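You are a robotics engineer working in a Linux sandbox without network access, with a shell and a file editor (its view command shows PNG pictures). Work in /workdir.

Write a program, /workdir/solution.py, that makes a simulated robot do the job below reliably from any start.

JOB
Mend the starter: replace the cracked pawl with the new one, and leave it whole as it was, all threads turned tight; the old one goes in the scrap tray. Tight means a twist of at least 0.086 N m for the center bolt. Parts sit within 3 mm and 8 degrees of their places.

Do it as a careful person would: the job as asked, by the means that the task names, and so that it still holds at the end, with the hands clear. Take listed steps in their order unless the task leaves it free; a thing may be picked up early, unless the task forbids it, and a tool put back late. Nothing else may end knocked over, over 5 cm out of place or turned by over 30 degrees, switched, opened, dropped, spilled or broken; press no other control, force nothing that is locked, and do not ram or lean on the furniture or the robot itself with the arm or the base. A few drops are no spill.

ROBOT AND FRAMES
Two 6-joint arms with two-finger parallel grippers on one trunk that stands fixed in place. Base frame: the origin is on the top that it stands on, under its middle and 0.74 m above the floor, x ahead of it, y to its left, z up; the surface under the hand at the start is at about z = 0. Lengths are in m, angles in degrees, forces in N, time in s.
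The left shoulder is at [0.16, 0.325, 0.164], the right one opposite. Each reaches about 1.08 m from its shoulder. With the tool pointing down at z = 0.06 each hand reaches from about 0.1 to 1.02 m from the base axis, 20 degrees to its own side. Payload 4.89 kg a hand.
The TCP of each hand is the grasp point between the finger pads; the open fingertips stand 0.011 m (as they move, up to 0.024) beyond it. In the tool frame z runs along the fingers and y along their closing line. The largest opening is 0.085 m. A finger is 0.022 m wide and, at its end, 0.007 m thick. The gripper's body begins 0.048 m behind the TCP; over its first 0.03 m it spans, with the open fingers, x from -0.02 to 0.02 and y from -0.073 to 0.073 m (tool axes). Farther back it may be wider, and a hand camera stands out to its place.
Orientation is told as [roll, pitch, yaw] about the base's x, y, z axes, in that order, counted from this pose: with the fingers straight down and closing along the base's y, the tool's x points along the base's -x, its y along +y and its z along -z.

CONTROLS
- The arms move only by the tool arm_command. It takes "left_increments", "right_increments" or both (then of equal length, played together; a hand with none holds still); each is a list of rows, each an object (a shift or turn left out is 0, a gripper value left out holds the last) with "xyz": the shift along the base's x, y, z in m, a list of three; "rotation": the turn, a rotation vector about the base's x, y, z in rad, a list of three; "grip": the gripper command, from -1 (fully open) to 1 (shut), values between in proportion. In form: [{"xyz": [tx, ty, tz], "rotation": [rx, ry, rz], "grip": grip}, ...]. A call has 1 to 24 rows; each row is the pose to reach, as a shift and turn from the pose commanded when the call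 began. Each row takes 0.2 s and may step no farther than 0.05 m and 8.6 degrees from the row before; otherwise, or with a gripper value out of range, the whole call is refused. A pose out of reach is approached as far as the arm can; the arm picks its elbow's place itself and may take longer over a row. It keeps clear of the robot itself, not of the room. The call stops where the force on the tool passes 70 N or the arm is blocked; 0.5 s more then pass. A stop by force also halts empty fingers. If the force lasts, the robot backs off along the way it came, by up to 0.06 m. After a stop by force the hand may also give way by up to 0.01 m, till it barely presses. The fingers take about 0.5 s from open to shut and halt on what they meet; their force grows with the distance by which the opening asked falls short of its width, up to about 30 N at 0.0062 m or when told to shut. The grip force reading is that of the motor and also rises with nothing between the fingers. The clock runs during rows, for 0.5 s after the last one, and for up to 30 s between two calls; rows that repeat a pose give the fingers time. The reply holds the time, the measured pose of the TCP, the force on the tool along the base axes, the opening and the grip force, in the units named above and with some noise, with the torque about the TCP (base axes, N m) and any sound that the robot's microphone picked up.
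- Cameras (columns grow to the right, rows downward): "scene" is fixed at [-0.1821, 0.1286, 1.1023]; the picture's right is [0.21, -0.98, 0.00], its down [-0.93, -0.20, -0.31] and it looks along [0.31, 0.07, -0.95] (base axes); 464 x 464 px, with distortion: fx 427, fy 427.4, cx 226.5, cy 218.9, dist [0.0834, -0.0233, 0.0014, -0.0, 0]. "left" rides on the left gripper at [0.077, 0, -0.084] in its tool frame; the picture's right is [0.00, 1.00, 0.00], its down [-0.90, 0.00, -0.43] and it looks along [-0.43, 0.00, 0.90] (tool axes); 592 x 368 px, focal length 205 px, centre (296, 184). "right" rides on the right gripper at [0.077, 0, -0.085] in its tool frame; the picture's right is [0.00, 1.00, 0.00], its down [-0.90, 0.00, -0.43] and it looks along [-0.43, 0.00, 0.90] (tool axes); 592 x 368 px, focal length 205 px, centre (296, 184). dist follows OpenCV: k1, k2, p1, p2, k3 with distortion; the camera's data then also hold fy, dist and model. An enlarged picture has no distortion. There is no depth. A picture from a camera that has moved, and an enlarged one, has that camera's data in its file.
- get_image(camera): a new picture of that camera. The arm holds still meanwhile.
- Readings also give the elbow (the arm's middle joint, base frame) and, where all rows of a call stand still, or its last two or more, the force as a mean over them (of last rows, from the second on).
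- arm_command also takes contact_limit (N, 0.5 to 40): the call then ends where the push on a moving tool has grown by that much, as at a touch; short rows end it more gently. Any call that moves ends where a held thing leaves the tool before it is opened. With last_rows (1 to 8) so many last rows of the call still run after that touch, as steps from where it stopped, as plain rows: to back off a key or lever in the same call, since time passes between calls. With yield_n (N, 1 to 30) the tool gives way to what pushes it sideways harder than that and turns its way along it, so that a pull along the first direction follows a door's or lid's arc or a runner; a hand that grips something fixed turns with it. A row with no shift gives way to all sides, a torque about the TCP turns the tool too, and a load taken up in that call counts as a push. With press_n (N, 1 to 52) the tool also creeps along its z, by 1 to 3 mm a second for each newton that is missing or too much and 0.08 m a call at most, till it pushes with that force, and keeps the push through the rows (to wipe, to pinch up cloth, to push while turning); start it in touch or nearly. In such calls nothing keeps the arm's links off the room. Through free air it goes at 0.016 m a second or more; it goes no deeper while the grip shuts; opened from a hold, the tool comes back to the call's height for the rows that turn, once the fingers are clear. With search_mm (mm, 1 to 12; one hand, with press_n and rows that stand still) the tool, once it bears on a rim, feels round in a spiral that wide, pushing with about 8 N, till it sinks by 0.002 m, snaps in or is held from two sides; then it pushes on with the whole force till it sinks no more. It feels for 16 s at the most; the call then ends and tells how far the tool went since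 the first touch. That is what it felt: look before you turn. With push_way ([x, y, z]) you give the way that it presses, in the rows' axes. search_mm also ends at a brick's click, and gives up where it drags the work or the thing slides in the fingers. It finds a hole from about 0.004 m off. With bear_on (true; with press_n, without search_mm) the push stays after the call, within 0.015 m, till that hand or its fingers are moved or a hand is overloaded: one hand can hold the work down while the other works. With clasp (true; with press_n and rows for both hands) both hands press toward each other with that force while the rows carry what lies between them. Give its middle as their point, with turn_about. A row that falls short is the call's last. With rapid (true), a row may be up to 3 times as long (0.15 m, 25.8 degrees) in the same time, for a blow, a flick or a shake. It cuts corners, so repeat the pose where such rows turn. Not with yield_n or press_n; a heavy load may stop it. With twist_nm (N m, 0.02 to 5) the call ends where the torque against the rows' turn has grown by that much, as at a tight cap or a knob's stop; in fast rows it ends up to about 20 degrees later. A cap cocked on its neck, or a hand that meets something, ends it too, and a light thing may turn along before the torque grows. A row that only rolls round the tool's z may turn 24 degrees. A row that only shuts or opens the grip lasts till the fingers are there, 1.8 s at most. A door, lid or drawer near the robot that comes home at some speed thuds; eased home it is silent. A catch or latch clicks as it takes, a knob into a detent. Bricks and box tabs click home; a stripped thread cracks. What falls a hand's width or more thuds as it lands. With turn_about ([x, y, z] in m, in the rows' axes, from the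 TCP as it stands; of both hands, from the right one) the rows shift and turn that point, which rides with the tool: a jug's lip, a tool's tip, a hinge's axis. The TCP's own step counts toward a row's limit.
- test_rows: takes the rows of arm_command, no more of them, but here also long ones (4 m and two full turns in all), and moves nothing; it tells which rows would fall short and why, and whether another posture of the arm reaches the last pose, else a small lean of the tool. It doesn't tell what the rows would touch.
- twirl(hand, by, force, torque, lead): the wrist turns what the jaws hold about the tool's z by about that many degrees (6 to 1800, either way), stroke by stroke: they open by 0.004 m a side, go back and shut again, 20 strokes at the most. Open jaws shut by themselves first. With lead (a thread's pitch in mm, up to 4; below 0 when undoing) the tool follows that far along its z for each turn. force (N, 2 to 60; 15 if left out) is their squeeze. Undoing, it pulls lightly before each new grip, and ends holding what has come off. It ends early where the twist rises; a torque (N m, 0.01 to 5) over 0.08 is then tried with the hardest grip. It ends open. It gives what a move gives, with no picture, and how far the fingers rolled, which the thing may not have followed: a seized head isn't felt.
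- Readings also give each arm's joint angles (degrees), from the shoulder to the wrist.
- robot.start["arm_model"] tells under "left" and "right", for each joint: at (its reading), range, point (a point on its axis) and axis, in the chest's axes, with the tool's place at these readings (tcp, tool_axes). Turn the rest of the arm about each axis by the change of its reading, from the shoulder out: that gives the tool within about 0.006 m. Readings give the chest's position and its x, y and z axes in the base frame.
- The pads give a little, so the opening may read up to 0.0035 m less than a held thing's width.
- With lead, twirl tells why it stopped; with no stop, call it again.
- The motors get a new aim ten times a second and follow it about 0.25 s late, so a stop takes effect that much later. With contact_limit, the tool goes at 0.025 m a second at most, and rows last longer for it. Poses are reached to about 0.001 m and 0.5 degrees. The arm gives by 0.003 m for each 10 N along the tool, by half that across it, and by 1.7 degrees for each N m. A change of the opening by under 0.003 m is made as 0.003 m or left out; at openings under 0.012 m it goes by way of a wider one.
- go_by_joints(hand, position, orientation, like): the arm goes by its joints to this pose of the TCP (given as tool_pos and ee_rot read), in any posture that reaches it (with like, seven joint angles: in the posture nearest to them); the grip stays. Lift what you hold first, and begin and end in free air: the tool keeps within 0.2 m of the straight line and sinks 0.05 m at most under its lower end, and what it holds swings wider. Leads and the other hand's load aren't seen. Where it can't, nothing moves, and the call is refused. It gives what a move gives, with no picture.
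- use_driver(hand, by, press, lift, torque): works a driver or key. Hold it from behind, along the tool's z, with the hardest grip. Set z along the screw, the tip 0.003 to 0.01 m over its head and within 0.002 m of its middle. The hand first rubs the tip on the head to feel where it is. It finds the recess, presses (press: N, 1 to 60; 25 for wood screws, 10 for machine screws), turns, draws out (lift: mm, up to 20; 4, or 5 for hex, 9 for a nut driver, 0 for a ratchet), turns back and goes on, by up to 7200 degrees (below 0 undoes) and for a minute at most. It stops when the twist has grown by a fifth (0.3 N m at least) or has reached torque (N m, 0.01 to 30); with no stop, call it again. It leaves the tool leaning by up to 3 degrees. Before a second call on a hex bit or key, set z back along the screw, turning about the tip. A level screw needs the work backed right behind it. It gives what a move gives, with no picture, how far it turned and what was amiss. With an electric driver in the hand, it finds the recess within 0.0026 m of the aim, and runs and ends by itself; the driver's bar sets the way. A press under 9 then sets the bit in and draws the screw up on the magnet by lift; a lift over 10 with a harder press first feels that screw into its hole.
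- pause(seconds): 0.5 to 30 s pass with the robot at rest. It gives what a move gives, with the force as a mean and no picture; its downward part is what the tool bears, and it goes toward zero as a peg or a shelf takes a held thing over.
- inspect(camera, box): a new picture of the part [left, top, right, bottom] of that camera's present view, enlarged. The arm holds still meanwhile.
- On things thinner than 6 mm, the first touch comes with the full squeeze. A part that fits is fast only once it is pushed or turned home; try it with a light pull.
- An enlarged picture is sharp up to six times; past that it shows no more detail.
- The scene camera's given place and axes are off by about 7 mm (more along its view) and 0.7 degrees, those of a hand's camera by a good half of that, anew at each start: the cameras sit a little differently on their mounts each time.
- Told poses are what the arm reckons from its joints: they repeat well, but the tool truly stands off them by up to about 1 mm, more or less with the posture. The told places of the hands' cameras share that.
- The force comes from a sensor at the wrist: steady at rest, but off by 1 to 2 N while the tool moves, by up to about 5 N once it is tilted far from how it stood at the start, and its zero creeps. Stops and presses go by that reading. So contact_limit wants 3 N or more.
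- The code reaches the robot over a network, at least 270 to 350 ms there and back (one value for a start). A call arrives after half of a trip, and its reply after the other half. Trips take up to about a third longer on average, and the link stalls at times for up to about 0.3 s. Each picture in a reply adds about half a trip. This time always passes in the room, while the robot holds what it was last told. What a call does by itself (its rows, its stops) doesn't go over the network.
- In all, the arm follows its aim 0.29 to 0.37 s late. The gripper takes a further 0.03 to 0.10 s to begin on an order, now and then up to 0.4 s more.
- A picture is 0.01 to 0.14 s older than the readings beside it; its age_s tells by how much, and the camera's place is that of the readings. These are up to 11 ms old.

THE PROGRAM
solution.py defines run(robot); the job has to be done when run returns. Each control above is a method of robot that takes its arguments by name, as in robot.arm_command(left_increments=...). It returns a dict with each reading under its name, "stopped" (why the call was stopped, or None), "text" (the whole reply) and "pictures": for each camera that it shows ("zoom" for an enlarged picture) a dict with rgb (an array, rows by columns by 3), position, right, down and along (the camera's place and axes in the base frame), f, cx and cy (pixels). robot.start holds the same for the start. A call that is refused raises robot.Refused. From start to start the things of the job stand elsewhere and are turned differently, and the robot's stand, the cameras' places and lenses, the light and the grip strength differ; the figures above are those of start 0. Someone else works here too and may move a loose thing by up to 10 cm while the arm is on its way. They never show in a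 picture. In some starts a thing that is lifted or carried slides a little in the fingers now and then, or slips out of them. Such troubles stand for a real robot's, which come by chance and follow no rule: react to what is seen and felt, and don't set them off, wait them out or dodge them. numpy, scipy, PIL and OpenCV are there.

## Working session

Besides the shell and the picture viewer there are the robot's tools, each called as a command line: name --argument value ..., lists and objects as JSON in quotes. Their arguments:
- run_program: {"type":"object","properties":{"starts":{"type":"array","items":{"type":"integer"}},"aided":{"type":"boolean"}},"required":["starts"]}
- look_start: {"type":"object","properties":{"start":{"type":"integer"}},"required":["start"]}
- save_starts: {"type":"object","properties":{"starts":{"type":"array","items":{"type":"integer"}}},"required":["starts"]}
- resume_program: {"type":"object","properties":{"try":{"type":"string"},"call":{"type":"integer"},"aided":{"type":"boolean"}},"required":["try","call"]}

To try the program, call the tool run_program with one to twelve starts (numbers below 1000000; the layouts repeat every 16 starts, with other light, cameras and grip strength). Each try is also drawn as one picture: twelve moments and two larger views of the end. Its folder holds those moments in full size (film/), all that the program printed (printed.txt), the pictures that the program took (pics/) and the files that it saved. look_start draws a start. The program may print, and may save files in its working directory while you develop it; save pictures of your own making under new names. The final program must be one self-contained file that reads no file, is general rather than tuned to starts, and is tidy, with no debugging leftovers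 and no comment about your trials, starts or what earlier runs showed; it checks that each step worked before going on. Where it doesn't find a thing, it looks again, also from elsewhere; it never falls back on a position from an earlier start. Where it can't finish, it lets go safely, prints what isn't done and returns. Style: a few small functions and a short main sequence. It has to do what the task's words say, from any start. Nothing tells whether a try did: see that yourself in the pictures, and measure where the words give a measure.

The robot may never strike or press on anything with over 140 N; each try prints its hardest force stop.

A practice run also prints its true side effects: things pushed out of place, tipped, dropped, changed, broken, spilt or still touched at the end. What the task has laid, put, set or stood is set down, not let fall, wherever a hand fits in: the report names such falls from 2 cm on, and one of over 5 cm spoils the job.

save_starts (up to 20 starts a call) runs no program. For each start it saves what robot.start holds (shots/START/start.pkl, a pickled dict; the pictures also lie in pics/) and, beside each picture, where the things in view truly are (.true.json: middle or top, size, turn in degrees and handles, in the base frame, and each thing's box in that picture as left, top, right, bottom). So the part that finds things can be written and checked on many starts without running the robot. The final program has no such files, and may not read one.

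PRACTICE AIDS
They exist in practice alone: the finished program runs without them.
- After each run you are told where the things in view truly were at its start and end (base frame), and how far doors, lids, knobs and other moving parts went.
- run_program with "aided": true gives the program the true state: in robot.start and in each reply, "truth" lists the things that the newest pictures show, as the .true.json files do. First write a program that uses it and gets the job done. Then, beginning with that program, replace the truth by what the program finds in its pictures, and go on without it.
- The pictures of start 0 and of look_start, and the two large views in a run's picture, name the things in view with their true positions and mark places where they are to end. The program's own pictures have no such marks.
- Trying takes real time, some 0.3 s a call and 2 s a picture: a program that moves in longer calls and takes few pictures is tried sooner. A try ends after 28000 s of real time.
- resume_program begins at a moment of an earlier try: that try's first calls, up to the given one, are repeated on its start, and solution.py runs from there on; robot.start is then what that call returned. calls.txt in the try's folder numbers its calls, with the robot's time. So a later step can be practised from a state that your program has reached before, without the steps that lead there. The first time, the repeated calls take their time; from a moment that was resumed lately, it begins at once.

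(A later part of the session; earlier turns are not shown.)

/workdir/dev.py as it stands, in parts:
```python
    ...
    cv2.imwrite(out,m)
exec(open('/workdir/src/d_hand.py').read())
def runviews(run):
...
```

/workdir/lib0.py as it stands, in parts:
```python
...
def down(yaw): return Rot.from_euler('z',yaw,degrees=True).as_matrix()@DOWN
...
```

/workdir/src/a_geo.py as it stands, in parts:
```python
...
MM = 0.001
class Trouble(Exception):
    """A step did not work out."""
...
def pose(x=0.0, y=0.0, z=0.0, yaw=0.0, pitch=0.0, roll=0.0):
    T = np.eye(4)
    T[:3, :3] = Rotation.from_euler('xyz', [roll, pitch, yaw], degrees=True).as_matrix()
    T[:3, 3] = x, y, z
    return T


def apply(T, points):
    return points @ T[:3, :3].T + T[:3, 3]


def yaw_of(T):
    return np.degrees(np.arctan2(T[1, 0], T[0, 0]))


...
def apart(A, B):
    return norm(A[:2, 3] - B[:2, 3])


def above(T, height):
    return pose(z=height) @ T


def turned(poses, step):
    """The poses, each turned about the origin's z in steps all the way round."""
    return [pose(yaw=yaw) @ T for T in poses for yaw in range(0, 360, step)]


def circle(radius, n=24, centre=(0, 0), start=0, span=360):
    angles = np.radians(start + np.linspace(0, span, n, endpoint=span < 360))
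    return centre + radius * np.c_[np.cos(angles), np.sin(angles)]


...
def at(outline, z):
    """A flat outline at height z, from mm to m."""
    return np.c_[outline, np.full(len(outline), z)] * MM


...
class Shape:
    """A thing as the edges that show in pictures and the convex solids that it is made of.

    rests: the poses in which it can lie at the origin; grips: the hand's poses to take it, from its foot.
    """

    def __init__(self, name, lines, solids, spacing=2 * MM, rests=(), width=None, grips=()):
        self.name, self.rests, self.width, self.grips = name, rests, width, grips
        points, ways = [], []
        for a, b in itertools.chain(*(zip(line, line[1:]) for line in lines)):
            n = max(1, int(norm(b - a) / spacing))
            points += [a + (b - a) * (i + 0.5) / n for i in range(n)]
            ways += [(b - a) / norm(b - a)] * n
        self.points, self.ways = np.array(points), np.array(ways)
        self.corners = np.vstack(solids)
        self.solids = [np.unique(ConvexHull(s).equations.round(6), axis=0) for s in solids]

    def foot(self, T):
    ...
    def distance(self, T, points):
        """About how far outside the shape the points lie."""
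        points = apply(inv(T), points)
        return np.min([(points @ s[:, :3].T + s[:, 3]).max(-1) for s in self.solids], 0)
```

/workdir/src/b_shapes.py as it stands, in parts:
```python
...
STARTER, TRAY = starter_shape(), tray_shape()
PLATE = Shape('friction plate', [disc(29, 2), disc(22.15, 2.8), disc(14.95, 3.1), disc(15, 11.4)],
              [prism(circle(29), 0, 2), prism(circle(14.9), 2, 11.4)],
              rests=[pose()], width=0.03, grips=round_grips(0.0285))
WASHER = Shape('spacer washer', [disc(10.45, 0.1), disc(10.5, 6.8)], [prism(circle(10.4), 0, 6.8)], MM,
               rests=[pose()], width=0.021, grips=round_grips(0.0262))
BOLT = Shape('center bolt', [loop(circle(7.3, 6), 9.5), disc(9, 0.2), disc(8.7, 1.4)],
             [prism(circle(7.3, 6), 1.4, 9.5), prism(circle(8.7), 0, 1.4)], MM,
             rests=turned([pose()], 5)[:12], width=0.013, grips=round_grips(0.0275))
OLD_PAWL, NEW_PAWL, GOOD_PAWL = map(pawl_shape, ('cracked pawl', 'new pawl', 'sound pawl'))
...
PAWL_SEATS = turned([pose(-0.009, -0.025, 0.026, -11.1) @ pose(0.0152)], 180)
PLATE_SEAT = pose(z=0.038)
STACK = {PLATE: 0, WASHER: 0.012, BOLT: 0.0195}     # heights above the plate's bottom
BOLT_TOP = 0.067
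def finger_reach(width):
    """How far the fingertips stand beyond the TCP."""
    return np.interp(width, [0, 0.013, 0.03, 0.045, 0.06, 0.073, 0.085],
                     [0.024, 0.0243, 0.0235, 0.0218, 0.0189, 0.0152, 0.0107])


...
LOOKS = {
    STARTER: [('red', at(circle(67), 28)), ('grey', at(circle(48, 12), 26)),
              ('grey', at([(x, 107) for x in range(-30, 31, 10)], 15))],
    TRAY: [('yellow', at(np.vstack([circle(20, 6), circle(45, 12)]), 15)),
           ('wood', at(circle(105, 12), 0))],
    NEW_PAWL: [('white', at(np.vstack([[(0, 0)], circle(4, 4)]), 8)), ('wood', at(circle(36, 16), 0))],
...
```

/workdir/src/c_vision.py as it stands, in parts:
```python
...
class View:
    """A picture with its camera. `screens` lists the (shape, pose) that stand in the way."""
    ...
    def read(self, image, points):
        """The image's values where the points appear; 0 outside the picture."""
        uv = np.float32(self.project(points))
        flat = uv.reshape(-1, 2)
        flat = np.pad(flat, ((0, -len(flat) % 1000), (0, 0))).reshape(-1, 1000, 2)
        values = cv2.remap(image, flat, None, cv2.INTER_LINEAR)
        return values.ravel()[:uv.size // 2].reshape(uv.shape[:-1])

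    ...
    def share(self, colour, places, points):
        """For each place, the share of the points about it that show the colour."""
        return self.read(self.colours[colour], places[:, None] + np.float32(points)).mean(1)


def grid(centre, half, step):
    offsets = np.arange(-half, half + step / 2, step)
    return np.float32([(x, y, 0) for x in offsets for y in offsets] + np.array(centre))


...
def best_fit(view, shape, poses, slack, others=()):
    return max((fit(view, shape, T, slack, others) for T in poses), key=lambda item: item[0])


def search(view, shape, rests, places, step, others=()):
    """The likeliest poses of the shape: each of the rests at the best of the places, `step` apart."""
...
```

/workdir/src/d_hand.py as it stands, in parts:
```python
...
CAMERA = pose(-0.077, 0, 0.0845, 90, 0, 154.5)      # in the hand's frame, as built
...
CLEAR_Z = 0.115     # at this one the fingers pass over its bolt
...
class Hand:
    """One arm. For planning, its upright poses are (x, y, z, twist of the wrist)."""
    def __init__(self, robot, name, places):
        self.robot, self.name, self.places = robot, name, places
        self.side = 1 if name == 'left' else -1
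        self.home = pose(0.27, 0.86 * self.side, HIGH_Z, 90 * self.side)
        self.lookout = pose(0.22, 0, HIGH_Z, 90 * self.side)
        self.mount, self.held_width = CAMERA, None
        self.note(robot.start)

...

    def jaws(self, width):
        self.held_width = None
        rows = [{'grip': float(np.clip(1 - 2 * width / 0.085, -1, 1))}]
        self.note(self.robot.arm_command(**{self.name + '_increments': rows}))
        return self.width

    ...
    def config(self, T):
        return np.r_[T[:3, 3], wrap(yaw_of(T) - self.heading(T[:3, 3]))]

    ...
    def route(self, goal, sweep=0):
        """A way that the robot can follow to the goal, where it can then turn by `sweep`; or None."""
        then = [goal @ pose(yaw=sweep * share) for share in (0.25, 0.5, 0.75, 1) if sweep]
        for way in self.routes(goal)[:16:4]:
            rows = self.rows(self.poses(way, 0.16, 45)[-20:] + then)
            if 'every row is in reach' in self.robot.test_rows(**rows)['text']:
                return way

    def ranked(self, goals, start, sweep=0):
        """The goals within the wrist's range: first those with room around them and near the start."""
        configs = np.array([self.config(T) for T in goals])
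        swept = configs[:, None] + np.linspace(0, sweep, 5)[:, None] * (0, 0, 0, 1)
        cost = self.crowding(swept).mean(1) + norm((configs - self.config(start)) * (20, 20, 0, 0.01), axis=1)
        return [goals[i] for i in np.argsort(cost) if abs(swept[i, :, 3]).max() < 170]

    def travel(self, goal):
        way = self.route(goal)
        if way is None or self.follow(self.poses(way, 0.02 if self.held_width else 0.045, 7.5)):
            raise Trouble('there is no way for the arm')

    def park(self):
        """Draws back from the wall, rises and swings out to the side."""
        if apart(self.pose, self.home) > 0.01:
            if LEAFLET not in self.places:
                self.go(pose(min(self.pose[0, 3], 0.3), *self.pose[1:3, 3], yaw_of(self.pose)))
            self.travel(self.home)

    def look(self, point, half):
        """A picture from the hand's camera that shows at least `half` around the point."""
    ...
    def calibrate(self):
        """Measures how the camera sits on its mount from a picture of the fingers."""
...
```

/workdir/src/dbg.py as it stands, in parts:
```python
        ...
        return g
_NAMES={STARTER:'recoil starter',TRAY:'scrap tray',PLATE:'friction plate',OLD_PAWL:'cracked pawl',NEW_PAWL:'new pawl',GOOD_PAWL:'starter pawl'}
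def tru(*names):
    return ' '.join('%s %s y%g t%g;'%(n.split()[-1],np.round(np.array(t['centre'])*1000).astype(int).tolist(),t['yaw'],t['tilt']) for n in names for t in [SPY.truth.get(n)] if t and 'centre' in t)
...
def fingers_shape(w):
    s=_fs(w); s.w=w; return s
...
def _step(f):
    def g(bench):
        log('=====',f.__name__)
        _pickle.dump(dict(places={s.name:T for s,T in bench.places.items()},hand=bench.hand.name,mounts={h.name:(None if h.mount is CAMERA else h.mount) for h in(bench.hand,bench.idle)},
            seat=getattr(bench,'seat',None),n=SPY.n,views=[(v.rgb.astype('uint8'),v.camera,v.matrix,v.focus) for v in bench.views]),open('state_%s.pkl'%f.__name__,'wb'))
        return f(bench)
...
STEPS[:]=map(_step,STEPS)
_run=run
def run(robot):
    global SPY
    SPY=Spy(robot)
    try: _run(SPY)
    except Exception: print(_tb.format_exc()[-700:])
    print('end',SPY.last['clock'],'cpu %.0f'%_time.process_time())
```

View /workdir/m.png

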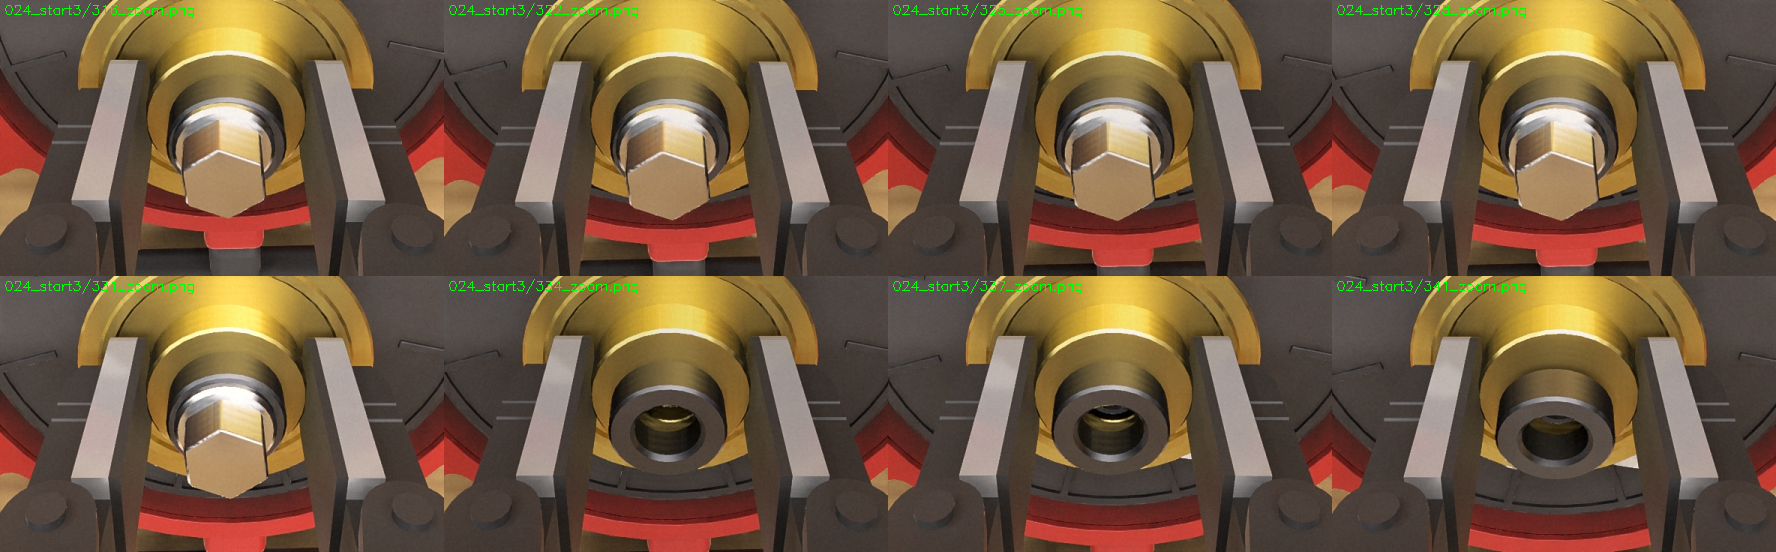

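```bash
cd /workdir && python - <<'EOF'
s=open('/workdir/src/d_hand.py').read()
a=s.index("        self.note(robot.start)"); b=s.index("    def jaws(self")
s=s[:a]+'''        self.aim = np.zeros((4, 4))     # the pose last commanded, as far as it is known
        self.note(robot.start)

    def note(self, reply):
        self.reply, self.width = reply, reply[self.name + '_gripper_width']
        self.pose = pose(*reply[self.name + '_tool_pos'], *reply[self.name + '_ee_rot'][::-1])
        error = abs(self.aim - self.pose)
        if error[:3, 3].max() > 1.5 * MM or error.max() > 0.02:
            self.aim = self.pose
        if self.held_width and self.width < self.held_width - 4 * MM:
            self.held_width = None
            raise Trouble('a part slipped out of the fingers')
        return reply['stopped']

    def rows(self, poses):
        axes = Rotation.from_matrix([T[:3, :3] for T in (self.aim, *poses)])
        turns, summed = (axes[1:] * axes[0].inv()).as_rotvec(), (axes[1:] * axes[:-1].inv()).as_rotvec().cumsum(0)
        turns = np.where(norm(summed, axis=1, keepdims=True) < 3.1, turns, summed)
        return {self.name + '_increments': [{'xyz': (T - self.aim)[:3, 3].tolist(), 'rotation': turn.tolist()}
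                                            for T, turn in zip(poses, turns)]}

    def follow(self, poses, **options):
        """Goes through the poses; returns why it stopped short, if it did."""
        for i in range(0, len(poses), 22):
            reply = self.robot.arm_command(**self.rows(poses[i:i + 22]), **options)
            self.aim = goal = poses[i:i + 22][-1]
            if self.note(reply) or norm((goal - self.pose)[:3, 3]) > 0.02:
                return reply['stopped'] or 'out of reach'
            self.aim = 0.7 * self.aim + 0.3 * self.pose

    def line(self, goal, step):
        shift = (goal - self.aim)[:3, 3]
        start, end = Rotation.from_matrix([self.aim[:3, :3], goal[:3, :3]])
        turn = (end * start.inv()).as_rotvec()
        n = int(max(norm(shift) / step, np.degrees(norm(turn)) / 7)) + 1
        poses, shares = np.repeat([goal], n, 0), np.arange(1 - n, 1)[:, None] / n
        poses[:, :3, 3] += shares * shift
        poses[:, :3, :3] = (Rotation.from_rotvec(shares * turn) * end).as_matrix()
        return poses

    def go(self, goal):
        """Moves straight to the goal through free air."""
        if self.follow(self.line(goal, 0.015 if self.held_width else 0.04)):
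            raise Trouble('the arm was held up')

    def settle(self, goal):
        """Comes down to the goal, again if need be: the joints stick in smaller moves."""
        for _ in range(4):
            self.go(above(goal, 0.004))
            self.go(goal)
            if apart(goal, self.pose) < 0.25 * MM:
                break

    def feel(self, goal, limit=4):
        """Moves gently to the goal or to the first touch; returns the way left."""
        self.follow(self.line(goal, 2 * MM), contact_limit=limit)
        return norm((goal - self.pose)[:3, 3])

'''+s[b:]
open('/workdir/src/d_hand.py','w').write(s)
EOF
cat > src/e_job.py <<'EOF'
# ---------------------------------------------------------------- finding things

class Bench:
    """Where the things are, and which hand works among them; the other one is parked."""

    def __init__(self, robot):
        self.robot, self.places, self.views = robot, {}, []
        self.hand, self.idle = (Hand(robot, name, self.places) for name in ('left', 'right'))

    def use(self, hand):
        if hand is self.idle:
            self.hand.park()
            self.hand, self.idle = self.idle, self.hand
        if hand.mount is CAMERA:
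            hand.travel(hand.lookout)
            hand.calibrate()

    def either_hand(self):
        for hand in (self.hand, self.idle):
            self.use(hand)
            yield hand

    def survey(self, things):
        """Looks over the whole bench and notes roughly where these things are."""
        for hand in sorted((self.hand, self.idle), key=lambda hand: -hand.side * hand.pose[1, 3]):
            hand.park()
        self.views = [View(self.robot.inspect(camera='scene', box=[0, 0, 464, 464])['pictures']['zoom'])]
        across = spot(self.views, STARTER)[1, 3] * self.hand.side < 0
        self.use(self.hand if across else self.idle)
        self.hand.jaws(0)
        for turn in (0, 90, 180):
            self.hand.travel(self.hand.lookout @ pose(yaw=turn * self.hand.side))
            self.views.append(self.hand.look(self.hand.pose[:3, 3] * (1, 1, 0), 1))
        for thing in things:
            self.note(thing, spot(self.views, thing))

    def load(self, thing):
        """The parts that lie on a thing."""
        T, radius = self.places.get(thing), {STARTER: 0.055, TRAY: 0.06, PLATE: 0.005}.get(thing, 0)
        return [part for part, P in self.others(thing)
                if T is not None and part.grips and apart(P, T) < radius and P[2, 3] > T[2, 3]]

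    def note(self, thing, T):
        for part in self.load(thing):
            self.places[part] = T @ inv(self.places[thing]) @ self.places[part]
        self.places[thing] = T

    def others(self, thing):
        return [item for item in self.places.items() if item[0] is not thing]

    def accept(self, thing, view, poses, slack):
        score, T = best_fit(view, thing, poses, slack, self.others(thing))
        if score > 0.75:
            self.note(thing, T)
        return score > 0.75

    def see(self, thing, view=None):
        """Measures where exactly a thing is that should be in view; tells whether it is there."""
        T = self.places[thing]
        view = view or self.hand.look(T[:3, 3], thing.radius + 0.012)
        rests = [pose(yaw=yaw) @ pose(*-T[:3, 3]) @ T for yaw in np.arange(-5, 6) * (6 if thing is BOLT else 2)]
        found = search(view, thing, rests, grid(T[:3, 3], 0.006, MM), MM, self.others(thing))
        return self.accept(thing, view, [T] + found[:2], (MM, MM, 0.2 * MM, 2, 0.3, 0.3))

    def seek(self, thing, half=0.05):
        """Looks for a thing in the neighbourhood of where it was; tells whether it is there."""
        T = self.places[thing]
        view = self.hand.look(T[:3, 3], thing.radius + half)
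        places = grid(T[:3, 3] * (1, 1, 0), half, 1.5 * MM)
        rests = thing.rests or [pose(yaw=yaw_of(T) + turn) for turn in range(-60, 60, 2)]
        for other, place in self.others(thing) if thing.grips else ():
            over = other.distance(place, places + (0, 0, 0.002)) < 0
            places[over, 2] = {STARTER: 0.026, TRAY: 0.004}.get(other, 1)
        found = search(view, thing, rests, places[places[:, 2] < 1], 1.5 * MM)
        return self.accept(thing, view, found[:12], (1.5 * MM, 1.5 * MM, 0.3 * MM, 4, 0.5, 0.5))

    def reachable(self, goals, start, width=0.085, part=None, sweep=0):
        """Those poses, the easiest first, that the working hand can get to without meeting a thing."""
        fingers = fingers_shape(width)
        points = np.vstack([fingers.points[::3], fingers.corners])
        free = (T for T in self.hand.ranked(goals, start, sweep)
                if all(other.distance(place, apply(T, points)).min() > MM for other, place in self.others(part)))
        return (T for T in itertools.islice(free, 8) if self.hand.route(T, sweep) is not None)

    def stations(self, thing):
        """Brings a hand over the thing's last known place, from one side after another."""
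        stations = [pose(*self.places[thing][:2, 3]) @ T for T in turned([pose(0.035, 0, 0.125)], 30)]
        for hand in self.either_hand():
            while stations and (station := next(self.reachable(stations, hand.pose), None)) is not None:
                hand.jaws(0.085)
                hand.travel(station)
                yield
                stations = [T for T in stations if apart(T, station) > 0.055]

    def locate(self, thing):
        """Finds a thing: from one side, from others, then after a new survey."""
        base = STARTER if thing in self.load(STARTER) else thing
        for _ in range(3):
            for _ in self.stations(base):
                if base is not thing and (self.see(STARTER) or self.seek(STARTER)) and self.see(thing):
                    return self.places[thing]
                if self.seek(thing):
                    return self.places[thing]
            self.survey([base] if base in LOOKS else [])
        raise Trouble(f'the {thing.name} is not to be found')

    def free_spots(self, part):
        """Places near the part where there is bare bench to set it down."""
        spots = grid((0.1, 0, 0), 0.3, 0.015)
        patch = at(np.vstack([circle(radius) for radius in range(6, 46, 6)]), 0)
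        free = np.max([view.share('bare', spots, patch) for view in self.views], 0) > 0.96
        for other, place in self.others(part):
            free &= other.distance(place, spots) > 0.06
        spots = sorted(spots[free], key=lambda spot: norm(spot - self.places[part][:3, 3]))
        return [pose(*spot) @ T for spot in spots[:100] for T in turned([pose()], 30)]


# ---------------------------------------------------------------- handling parts

HOVER = 0.022       # how far above a grip the hand stops to take a close look
PLAY = 0.012        # how much wider than a part the jaws open


def plan(bench, part, spots):
    """A grip that serves both where the part is and at one of the spots: (grip, spot), or None."""
    foot, width = part.foot(bench.places[part]), part.width + PLAY
    for hand in bench.either_hand():
        for start in bench.reachable([foot @ grip for grip in part.grips], hand.pose, width, part):
            grip = inv(foot) @ start
            for end in bench.reachable([spot @ grip for spot in spots], start, width, part):
                return grip, end @ inv(grip)


def approach(bench, part, grip):
    """Brings the open jaws over the part and looks closely; returns the pose to grip it in."""
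    bench.hand.jaws(part.width + PLAY)
    bench.hand.travel(above(part.foot(bench.places[part]) @ grip, HOVER))
    if not bench.see(part):
        raise Trouble(f'the {part.name} is not where it was')
    return part.foot(bench.places[part]) @ grip


def pinch(hand, part, goal):
    hand.settle(above(goal, 0.014))
    if hand.feel(goal) > 0.003 or abs(hand.jaws(0) - part.width) > 0.003:
        raise Trouble(f'the {part.name} is not in the jaws')


def line_up_stack(bench, goal):
    """Pinches the plate, washer and bolt at one place, so that they come onto one axis."""
    hand = bench.hand
    for turn in (90 * -np.sign(hand.config(goal)[3]), 0):
        for part, height in STACK.items():
            hand.jaws(part.width + PLAY)
            pinch(hand, part, goal @ inv(PLATE.grips[0]) @ pose(z=height, yaw=turn) @ part.grips[0])
            hand.jaws(PLATE.width + PLAY)


def pick(bench, part, grip):
    hand = bench.hand
    goal = approach(bench, part, grip)
    if part is PLATE and part not in bench.load(STARTER):
        line_up_stack(bench, goal)
    pinch(hand, part, goal)
    hand.held_width, bench.held = hand.width, inv(goal) @ bench.places[part]
    hand.feel(above(goal, HOVER), limit=12)


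def aim(bench, part, seat):
    """Looks at the held part and the starter; returns the hand's pose that brings the part to its seat."""
    hand, starter = bench.hand, bench.places[STARTER]
    view = hand.look(starter[:3, 3] + (0, 0, 0.03), 0.08)
    if not bench.see(STARTER, view):
        raise Trouble('the starter is not where it was')
    bench.note(part, hand.pose @ bench.held)
    if bench.see(part):
        bench.held = inv(hand.pose) @ bench.places[part]
    return bench.places[STARTER] @ seat @ inv(part.foot(bench.places[part])) @ pose(*hand.pose[:3, 3], yaw_of(hand.pose))


def put(bench, part, grip, spot):
    hand, seat = bench.hand, inv(bench.places[STARTER]) @ spot
    hand.travel(above(spot @ grip, HOVER))
    bench.note(part, hand.pose @ bench.held)
    for offset in np.vstack([(0, 0), (0, 0), circle(0.6 * MM, 4), circle(1.2 * MM, 6)]):
        goal = spot @ grip
        if norm(seat[:2, 3]) < 0.05:
            goal = aim(bench, part, seat) @ pose(*offset)
            hand.settle(above(goal, 0.018))
        if hand.feel(above(goal, -0.002)) < 0.004:
            break
        hand.feel(above(goal, HOVER), limit=12)
    else:
        raise Trouble(f'the {part.name} does not go down')
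    bench.note(part, spot @ inv(part.foot(hand.pose @ bench.held)) @ hand.pose @ bench.held)
    hand.jaws(hand.width + PLAY)
    hand.go(above(goal, HOVER))
    if not bench.see(part):
        raise Trouble(f'the {part.name} is not where it was put')


def move(bench, part, spots):
    """Takes the part to one of the spots that the function names."""
    for _ in range(6):
        try:
            bench.locate(part)
            direct = plan(bench, part, spots())
            grip, spot = direct or plan(bench, part, bench.free_spots(part))
            pick(bench, part, grip)
            put(bench, part, grip, spot)
            if direct:
                return
        except Trouble as trouble:
            raise
    raise Trouble(f'the {part.name} could not be put in its place')


# ---------------------------------------------------------------- the bolt

def touch_bolt(bench, sweep):
    """Sets the shut jaws on the bolt, free to turn by `sweep`; returns how far its head stands proud."""
    starts = [bench.places[STARTER] @ T for T in turned([pose(z=CLEAR_Z)], 15)]
    for hand in bench.either_hand():
        for start in bench.reachable(starts, hand.pose, sweep=sweep):
            hand.jaws(0.06)
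            hand.travel(start)
            if not bench.see(STARTER):
                bench.locate(STARTER)
                raise Trouble('the starter is not where it was')
            hand.jaws(0)
            flush = pose(*bench.places[STARTER][:2, 3], BOLT_TOP + finger_reach(0), yaw_of(start))
            hand.settle(above(flush, 0.012))
            hand.feel(above(flush, -0.004))
            return (hand.pose - flush)[2, 3]
    raise Trouble('the bolt is out of reach')


def press_turn(hand, degrees, force):
    """Turns the touched bolt by bearing on its head, which also pins the starter down; returns the twist."""
    start, zero = hand.aim, hand.reply[hand.name + '_torque'][2]
    hand.follow([hand.aim] * 14, press_n=force, bear_on=True)
    hand.follow([hand.aim @ pose(yaw=yaw) for yaw in np.linspace(0, degrees, 22)], press_n=force, bear_on=True)
    twist = hand.reply[hand.name + '_torque'][2] - zero
    hand.go(above(start @ pose(yaw=degrees), 0.025))
    return twist


def twirl(hand, turns):
    """Takes the touched bolt by its flats and twirls it in, or out; returns what the robot felt."""
    top = hand.aim
    hand.go(above(top, 0.004))
    hand.jaws(0.024)
    hand.feel(above(top, -0.006))
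    felt = hand.note(hand.robot.twirl(hand=hand.name, by=360 * turns, lead=np.sign(turns), force=20))
    if felt and hand.width < 0.016:
        hand.feel(above(hand.pose, -0.006))
    hand.jaws(0.03)
    hand.go(pose(*top[:2, 3], CLEAR_Z, yaw_of(hand.pose)))
    return felt or ''


# ---------------------------------------------------------------- the job

def size_up(bench):
    bench.survey(list(LOOKS))
    starter = bench.locate(STARTER)
    for part, height in STACK.items():
        bench.places[part] = above(starter @ PLATE_SEAT, height)
    view = bench.hand.look(starter[:3, 3], 0.06)
    toes = np.array([apply(starter @ seat, np.array([0.017, 0.001, 0.012])) for seat in PAWL_SEATS])
    order = np.argsort(view.read(cv2.blur(view.rgb[..., 2], (7, 7)), toes))
    for pawl, i in zip((OLD_PAWL, GOOD_PAWL), order):
        bench.places[pawl] = starter @ PAWL_SEATS[i] @ pawl.rests[0]
    bench.seat = PAWL_SEATS[order[0]]


def undo_bolt(bench):
    bench.flush = touch_bolt(bench, 60)
    press_turn(bench.hand, 60, 30)
    for _ in range(6):
        touch_bolt(bench, 180)
        if 'come off' in twirl(bench.hand, -2.5):
            return
    raise Trouble('the bolt does not come out')


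def lift_plate(bench):
    move(bench, PLATE, lambda: bench.free_spots(PLATE))


def scrap_old_pawl(bench):
    bench.locate(TRAY)
    spots = [pose(x, y, 0.004) @ T for x in (-0.025, 0, 0.025) for y in (-0.018, 0, 0.018) for T in turned([pose()], 30)]
    move(bench, OLD_PAWL, lambda: [bench.places[TRAY] @ T for T in spots])


def fit_new_pawl(bench):
    move(bench, NEW_PAWL, lambda: [bench.places[STARTER] @ bench.seat])


def refit_plate(bench):
    move(bench, PLATE, lambda: [bench.places[STARTER] @ T for T in turned([PLATE_SEAT], 30)])


def tighten_bolt(bench):
    force = 30
    for _ in range(12):
        proud = touch_bolt(bench, -180) - bench.flush
        if proud > 0.9 * MM:
            twirl(bench.hand, min(proud / MM - 0.5, 2.5))
        elif press_turn(bench.hand, -150, force) > 0.13:
            return
    raise Trouble('the bolt does not get tight')


STEPS = [size_up, undo_bolt, lift_plate, scrap_old_pawl, fit_new_pawl, refit_plate, tighten_bolt]


def run(robot):
    bench = Bench(robot)
    for step in STEPS:
        step(bench)
    bench.hand.park()
EOF
python - <<'EOF'
s=open('/workdir/src/a_geo.py').read()
s=s.replace("        self.corners = np.vstack(solids)\n","        self.corners = np.vstack(solids)\n        self.radius = norm(self.corners[:, :2], axis=1).max()\n")
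open('/workdir/src/a_geo.py','w').write(s)
s=open('/workdir/src/dbg.py').read()
s=s.replace("GOOD_PAWL:'starter pawl'}","GOOD_PAWL:'starter pawl',BOLT:'center bolt',WASHER:'spacer washer'}")
s=s.replace("seat=getattr(bench,'seat',None),","seat=getattr(bench,'seat',None),flush=getattr(bench,'flush',0),")
s=s.replace("_run=run\n","""def restore(robot,path):
    d=_pickle.load(open(path,'rb')); robot.start=robot.pause(seconds=0.5); b=Bench(robot); S={s.name:s for s in globals().values() if isinstance(s,Shape)}
    b.places.update({S[n]:T for n,T in d['places'].items()}); b.seat=d['seat']; b.flush=d.get('flush',0)
    if b.hand.name!=d['hand']: b.hand,b.idle=b.idle,b.hand
    for h in (b.hand,b.idle):
        if d['mounts'][h.name] is not None: h.mount=d['mounts'][h.name]
    for rgb,cam,m,f in d['views']:
        v=View.__new__(View); v.rgb=np.float32(rgb); v.camera=cam; v.eye=cam[:3,3]; v.matrix=m; v.focus=f; v.screens=[]; b.views.append(v)
    return b
_run=run
""")
s=s.replace("    try: _run(SPY)\n","    try: globals().get('exp',_run)(SPY)\n")
open('/workdir/src/dbg.py','w').write(s)
EOF
cat > st.py <<'EOF'
import pickle,sys,glob,base64,zlib
# usage: st.py run step -> prints call number; writes state.py (embedded state)
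f=f'/workdir/runs/{sys.argv[1]}/state_{sys.argv[2]}.pkl'
d=pickle.load(open(f,'rb')); print('call',d['n'])
open('/workdir/state.py','w').write("\nimport base64 as _b\nopen('in.pkl','wb').write(_b.b64decode(%r))\n"%base64.b64encode(open(f,'rb').read()))
EOF
cat > e6.py <<'EOF'
def exp(robot):
    bench=Bench(robot)
    for s in STEPS[:3]: s(bench)
    for i in range(5):
        STEPS[5](bench); print(tru('center bolt','spacer washer','friction plate'))
        STEPS[2](bench)
    STEPS[5](bench); STEPS[6](bench); print(tru('center bolt','spacer washer','friction plate'))
EOF
sh mk.sh src/e_job.py src/dbg.py e6.py
```

```text
(no output)
```

run_program --starts '[3,4]' --aided true

```text
start 3: the program ran to its end; ended at 675 s after 385 calls; force stops 0; side effects: rs plate is still touched; picture: runs/025_start3/film.png
truly, at the start (base frame, m): recoil starter middle [0.058, -0.179, 0.027], turned 91.0 degrees; new pawl middle [0.116, -0.036, 0.006], turned 61.0 degrees; starter pawl middle [0.049, -0.185, 0.032], turned -89.0 degrees; friction plate middle [0.074, -0.179, 0.044], turned 91.0 degrees; spacer washer middle [0.074, -0.179, 0.054], turned 91.0 degrees; center bolt middle [0.074, -0.179, 0.053], turned 91.0 degrees; cracked pawl middle [0.1, -0.173, 0.032], turned 91.0 degrees; scrap top [0.015, 0.17, 0.004], turned 90.0 degrees
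truly, at the end (base frame, m): recoil starter middle [0.059, -0.178, 0.027], turned 93.0 degrees; new pawl middle [0.116, -0.036, 0.006], turned 61.0 degrees; starter pawl middle [0.05, -0.184, 0.032], turned -87.0 degrees; friction plate middle [0.076, -0.176, 0.067], turned 112.0 degrees; spacer washer middle [0.077, -0.177, 0.076], turned 113.0 degrees; center bolt middle [0.077, -0.177, 0.076], turned -80.0 degrees; cracked pawl middle [0.101, -0.171, 0.032], turned 94.0 degrees; scrap top [0.015, 0.17, 0.004], turned 90.0 degrees; recoil starter leaflet middle [-0.18, -0.23, 0.133], turned 88.0 degrees; scrap tray middle [0.015, 0.17, 0.015], turned 90.0 degrees
TROUBLE 675 the friction plate does not go down
~~~~~~~^^^^^
  File "solution.py", line 969, in exp
    STEPS[5](bench); print(tru('center bolt','spacer washer','friction plate'))
    ~~~~~~~~^^^^^^^
  File "solution.py", line 945, in g
    return f(bench)
  File "solution.py", line 861, in refit_plate
    move(bench, PLATE, lambda: [bench.places[STARTER] @ T for T in turned([PLATE_SEAT], 30)])
    ~~~~^^^^^^^^^^^^^^^^^^^^^^^^^^^^^^^^^^^^^^^^^^^^^^^^^^^^^^^^^^^^^^^^^^^^^^^^^^^^^^^^^^^^^
  File "solution.py", line 769, in move
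    put(bench, part, grip, spot)
    ~~~^^^^^^^^^^^^^^^^^^^^^^^^^
  File "solution.py", line 753, in put
    raise Trouble(f'the {part.name} does not go down')
<run_path>.Trouble: the friction plate does not go down

end 675.3 cpu 21

start 4: the program ran to its end; ended at 886 s after 503 calls; force stops 0; side effects: rs washer is still touched; rs bolt is still touched; picture: runs/025_start4/film.png
truly, at the start (base frame, m): recoil starter middle [0.174, 0.141, 0.027], turned -108.0 degrees; new pawl middle [0.106, -0.059, 0.006], turned -10.0 degrees; friction plate middle [0.159, 0.146, 0.044], turned -108.0 degrees; scrap top [0.135, -0.22, 0.004], turned -90.0 degrees; recoil starter leaflet middle [0.445, 0.171, 0.133], turned -89.0 degrees; electrical tape roll middle [0.529, -0.03, 0.57], turned -87.0 degrees; scrap tray middle [0.135, -0.22, 0.015], turned -90.0 degrees; oil filter middle [0.529, -0.24, 0.601], turned -92.0 degrees; rust loosener spray can middle [0.529, 0.33, 0.661], turned -97.0 degrees
truly, at the end (base frame, m): recoil starter middle [0.172, 0.141, 0.027], turned -107.0 degrees; new pawl middle [0.106, -0.059, 0.006], turned -10.0 degrees; starter pawl middle [0.182, 0.144, 0.032], turned 74.0 degrees; friction plate middle [0.156, 0.146, 0.044], turned -83.0 degrees; spacer washer middle [0.156, 0.145, 0.054], turned -99.0 degrees; center bolt middle [0.156, 0.146, 0.06], turned 71.0 degrees; cracked pawl middle [0.13, 0.147, 0.032], turned -106.0 degrees; scrap top [0.135, -0.22, 0.004], turned -90.0 degrees; recoil starter leaflet middle [0.445, 0.171, 0.133], turned -89.0 degrees; scrap tray middle [0.135, -0.22, 0.015], turned -90.0 degrees
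bolt [158, 145, 59] y31 t0; washer [158, 145, 54] y-127 t0; plate [158, 145, 44] y-108 t0;
bolt [157, 145, 59] y40 t0; washer [157, 145, 54] y-124 t0; plate [157, 145, 44] y-105 t0;
bolt [156, 145, 59] y71 t0; washer [156, 146, 54] y-102 t0; plate [157, 145, 44] y-84 t0;
TROUBLE 886 a part slipped out of the fingers
olution.py", line 725, in pick
    hand.feel(above(goal, HOVER), limit=12)
    ~~~~~~~~~^^^^^^^^^^^^^^^^^^^^^^^^^^^^^^
  File "solution.py", line 914, in g
    t=_time.process_time(); r=f(*a,**k); m=show(r,*a,**k)
                              ~^^^^^^^^
  File "solution.py", line 445, in feel
    self.follow(self.line(goal, 2 * MM), contact_limit=limit)
    ~~~~~~~~~~~^^^^^^^^^^^^^^^^^^^^^^^^^^^^^^^^^^^^^^^^^^^^^^
  File "solution.py", line 416, in follow
    if self.note(reply) or norm((goal - self.pose)[:3, 3]) > 0.02:
       ~~~~~~~~~^^^^^^^
  File "solution.py", line 401, in note
    raise Trouble('a part slipped out of the fingers')
<run_path>.Trouble: a part slipped out of the fingers

end 886.2 cpu 22
```

```bash
cd /workdir; cat > lg.sh <<'EOF'
# usage: lg.sh run from_time to_time
awk -v a=$2 -v b=${3:-99999} '{t=$2+0} t>=a && t<=b' /workdir/runs/$1/log.txt | grep -v -e 'force on the tool changed' | sed 's/best_fit //; s/friction //; s/, / /g; s/ *$//' | cut -c1-${4:-170}
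EOF
sh lg.sh 025_start3 330 600 | grep -v travel; echo; sh lg.sh 025_start4 860
```

```text
[110 330] feel left 0.7 at [76.0 -177.3 90.9 71.7 -0.2 0.1] F [-0.1 0.9 0.5]
[112 333] ===== lift_plate
[118 338] v7 starter 1.00 [75.9 -177.4 0.1 93.1 -0.1 0.0] | starter [59 -178 27] y93 t0;
[120 340] v8 plate 0.97 [75.5 -177.2 37.8 97.2 -0.0 0.1] | plate [76 -177 44] y93 t0;
[125 340] route NONE left [190.0 -240.0 28.5 90.0]
[129 340] route NONE left [190.0 -240.0 28.5 60.0]
[135 349] v9 plate 0.95 [75.8 -176.9 37.9 105.2 -0.2 -0.0] | plate [76 -177 44] y93 t0;
[140 357] feel left 0.2 at [75.8 -176.8 66.1 75.1 0.0 -0.4] F [-0.1 0.5 0.3]
[141 358] jaws 29.2 gf 25.5
[142 361] feel left 0.6 at [75.6 -177.2 88.8 75.1 -0.1 0.1] F [-0.3 0.6 -1.2]
[145 369] feel left 1.5 at [204.8 -195.0 28.0 90.2 0.2 -0.2] F [0.1 0.7 0.5]
[149 373] v10 plate 1.00 [205.0 -195.4 -0.1 114.1 -0.1 -0.1] | plate [205 -195 6] y107 t0;
[149 373] ===== refit_plate
[155 379] v11 plate 1.00 [205.0 -195.3 -0.7 1.6 0.1 -0.8] | plate [205 -195 6] y107 t0;
[162 385] v12 plate 0.99 [204.9 -195.2 -0.6 7.5 0.0 -0.1] | plate [205 -195 6] y107 t0;
[166 394] feel left 0.6 at [205.2 -195.5 27.4 7.8 -0.2 0.1] F [0.1 0.4 0.1]
[167 396] jaws 29.6 gf 26.0
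[178 410] feel left 0.3 at [205.0 -195.5 37.4 7.3 0.1 -0.2] F [0.0 0.7 0.0]
[179 411] jaws 20.4 gf 25.8
[190 425] feel left 0.4 at [205.0 -195.3 46.7 7.6 0.0 -0.1] F [-0.1 0.5 -0.1]
[191 426] jaws 14.8 gf 25.9
[198 438] feel left 1.0 at [205.4 -195.5 28.6 97.4 0.0 0.0] F [0.2 0.5 0.3]
[199 439] jaws 29.6 gf 25.8
[210 453] feel left 0.5 at [205.3 -195.5 37.5 97.4 0.0 0.0] F [0.1 0.5 0.5]
[211 454] jaws 20.4 gf 25.7
[220 466] feel left 0.5 at [205.1 -195.2 46.8 97.4 0.0 0.0] F [-0.1 0.5 0.2]
[221 467] jaws 13.3 gf 26.1
[231 480] feel left 0.5 at [205.2 -195.1 27.5 97.4 0.1 0.0] F [-0.2 0.7 0.1]
[232 482] jaws 29.6 gf 25.3
[233 486] feel left 0.6 at [204.3 -195.2 49.8 97.6 0.1 -0.0] F [-0.2 0.8 -1.4]
[237 491] v13 starter 0.98 [75.6 -177.1 0.1 92.8 0.1 -0.0] | starter [59 -178 27] y93 t0;
[239 493] v14 plate 0.95 [75.3 -176.3 60.4 -2.9 0.1 0.3] | plate [75 -177 67] y103 t0;
[242 498] feel left 7.3 at [75.5 -177.0 71.8 99.0 0.0 0.1] F [-0.1 0.6 -1.0]
[243 501] feel left 0.7 at [76.1 -177.9 88.9 99.0 0.3 -0.3] F [-0.2 0.6 -1.4]
[245 502] v15 starter 1.00 [76.1 -177.4 -0.0 92.6 0.2 -0.0] | starter [59 -178 27] y93 t0;
[247 504] v16 plate 0.98 [76.0 -177.5 60.8 0.9 -0.3 0.3] | plate [76 -178 67] y109 t0;
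[256 517] feel left 17.4 at [78.3 -176.6 81.5 100.0 0.4 0.4] F [-0.4 0.6 0.2]
[257 518] feel left 2.7 at [78.0 -176.8 86.5 100.0 -0.0 0.1] F [0.0 0.9 -1.4]
[259 520] v17 starter 0.99 [76.0 -177.6 0.0 92.7 0.2 -0.0] | starter [59 -178 27] y93 t0;
[261 522] v18 plate 0.99 [77.8 -176.4 58.5 1.8 0.2 0.7] | plate [78 -177 65] y110 t0;
[270 534] feel left 17.2 at [78.1 -176.5 81.4 100.0 0.4 0.4] F [-0.3 0.7 0.5]
[271 536] feel left 4.3 at [78.6 -176.7 84.8 100.0 -0.0 0.1] F [-0.3 0.5 -1.1]
[273 537] v19 starter 1.00 [76.1 -177.3 0.1 92.6 0.2 -0.1] | starter [59 -178 27] y93 t0;
[275 539] v20 plate 0.99 [78.4 -176.3 57.0 1.8 0.2 0.7] | plate [78 -177 63] y110 t0;
[284 550] feel left 18.5 at [77.6 -177.2 82.7 100.0 0.4 0.5] F [-0.5 0.8 -1.1]
[285 552] feel left 1.9 at [77.5 -177.1 88.3 100.0 0.4 0.4] F [-0.4 0.6 -1.5]
[287 553] v21 starter 0.97 [76.0 -177.5 0.1 92.6 0.2 -0.0] | starter [59 -178 27] y93 t0;
[289 556] v22 plate 0.97 [77.2 -177.0 60.4 1.8 0.5 0.2] | plate [77 -177 66] y110 t1;
[298 569] feel left 17.4 at [77.6 -177.2 81.5 100.0 0.1 0.1] F [-0.3 0.4 0.7]
[299 571] feel left 2.1 at [78.4 -177.6 88.4 100.0 0.1 0.1] F [0.0 0.3 -1.6]
[301 572] v23 starter 0.99 [76.1 -177.6 0.2 92.7 0.2 -0.0] | starter [59 -178 27] y93 t0;
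[303 574] v24 plate 0.98 [78.2 -177.3 60.5 1.7 0.2 0.7] | plate [78 -178 67] y110 t1;
[312 586] feel left 18.4 at [79.2 -177.9 82.5 100.5 0.1 0.8] F [-0.3 0.6 -1.3]
[313 587] feel left 1.6 at [78.3 -176.9 88.5 100.0 0.1 0.2] F [-0.2 0.5 -1.5]
[315 589] v25 starter 0.99 [75.9 -177.6 0.2 92.6 0.2 0.0] | starter [59 -178 27] y93 t0;
[317 591] v26 plate 0.98 [78.0 -176.6 60.9 1.7 0.3 0.8] | plate [78 -177 67] y110 t1;

[483 864] travel right [121.3 145.2 126.1 -179.8] tw 110 crowd 0.0
[485 866] v36 starter 1.00 [156.4 145.5 0.3 -106.4 -0.0 -0.2] | starter [172 141 27] y-107 t0;
[487 868] v37 plate 0.99 [156.7 145.6 38.2 13.6 0.5 -0.1] | plate [157 145 44] y-84 t0;
[492 868] route NONE right [85.0 255.0 28.5 180.0]
[496 875] travel right [157.4 145.8 88.8 163.6] tw 97 crowd 0.0
[498 876] v38 plate 0.96 [156.5 145.7 38.0 5.6 0.5 0.1] | plate [157 145 44] y-84 t0;
[501 882] feel left 0.4 at [156.4 146.1 66.3 155.7 0.0 0.0] F [0.1 0.1 -0.6]
[502 884] jaws 29.9 gf 29.2
[503 886] TROUBLE a part slipped out of the fingers
```

```bash
cd /workdir && for r in 019_start0 019_start7 020_start0 020_start3 021_start3 022_start3 023_start3 024_start3 025_start3 025_start4; do echo $r $(stat -c '%y' runs/$r/solution.py runs/$r/printed.txt runs/$r/film.png $(ls runs/$r/pics/* | sed -n '1p;$p') | cut -c12-19); done; ls -l --time-style=full-iso runs/025_start4/v0{01,05,10,20,30,38}.pkl | cut -c30-; nproc; uptime
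```

```text
019_start0 03:04:39 03:06:40 00:00:00 00:00:00 00:00:00
019_start7 03:04:15 03:06:20 00:00:00 00:00:00 00:00:00
020_start0 03:10:33 04:21:54 00:00:00 00:00:00 00:00:00
020_start3 03:10:33 03:45:00 00:00:00 00:00:00 00:00:00
021_start3 04:25:57 04:29:42 00:00:00
022_start3 04:31:16 04:35:32 00:00:00
023_start3 04:37:18 05:05:45 00:00:00 00:00:00 00:00:00
024_start3 05:08:04 05:14:43 00:00:00 00:00:00 00:00:00
025_start3 05:18:42 06:03:03 00:00:00 00:00:00 00:00:00
025_start4 05:18:42 06:06:44 00:00:00 00:00:00 00:00:00
84 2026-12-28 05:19:52.016224398 +0000 runs/025_start4/v001.pkl
07 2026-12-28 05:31:47.476550003 +0000 runs/025_start4/v005.pkl
07 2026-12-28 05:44:09.909321361 +0000 runs/025_start4/v010.pkl
24 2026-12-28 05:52:04.972569335 +0000 runs/025_start4/v020.pkl
35 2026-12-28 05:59:26.237341223 +0000 runs/025_start4/v030.pkl
32 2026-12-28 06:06:11.967482350 +0000 runs/025_start4/v038.pkl
2
 06:12:22 up  7:38,  0 users,  load average: 0.03, 0.04, 0.01ls: cannot access 'runs/021_start3/pics/*': No such file or directory
ls: cannot access 'runs/022_start3/pics/*': No such file or directory
```

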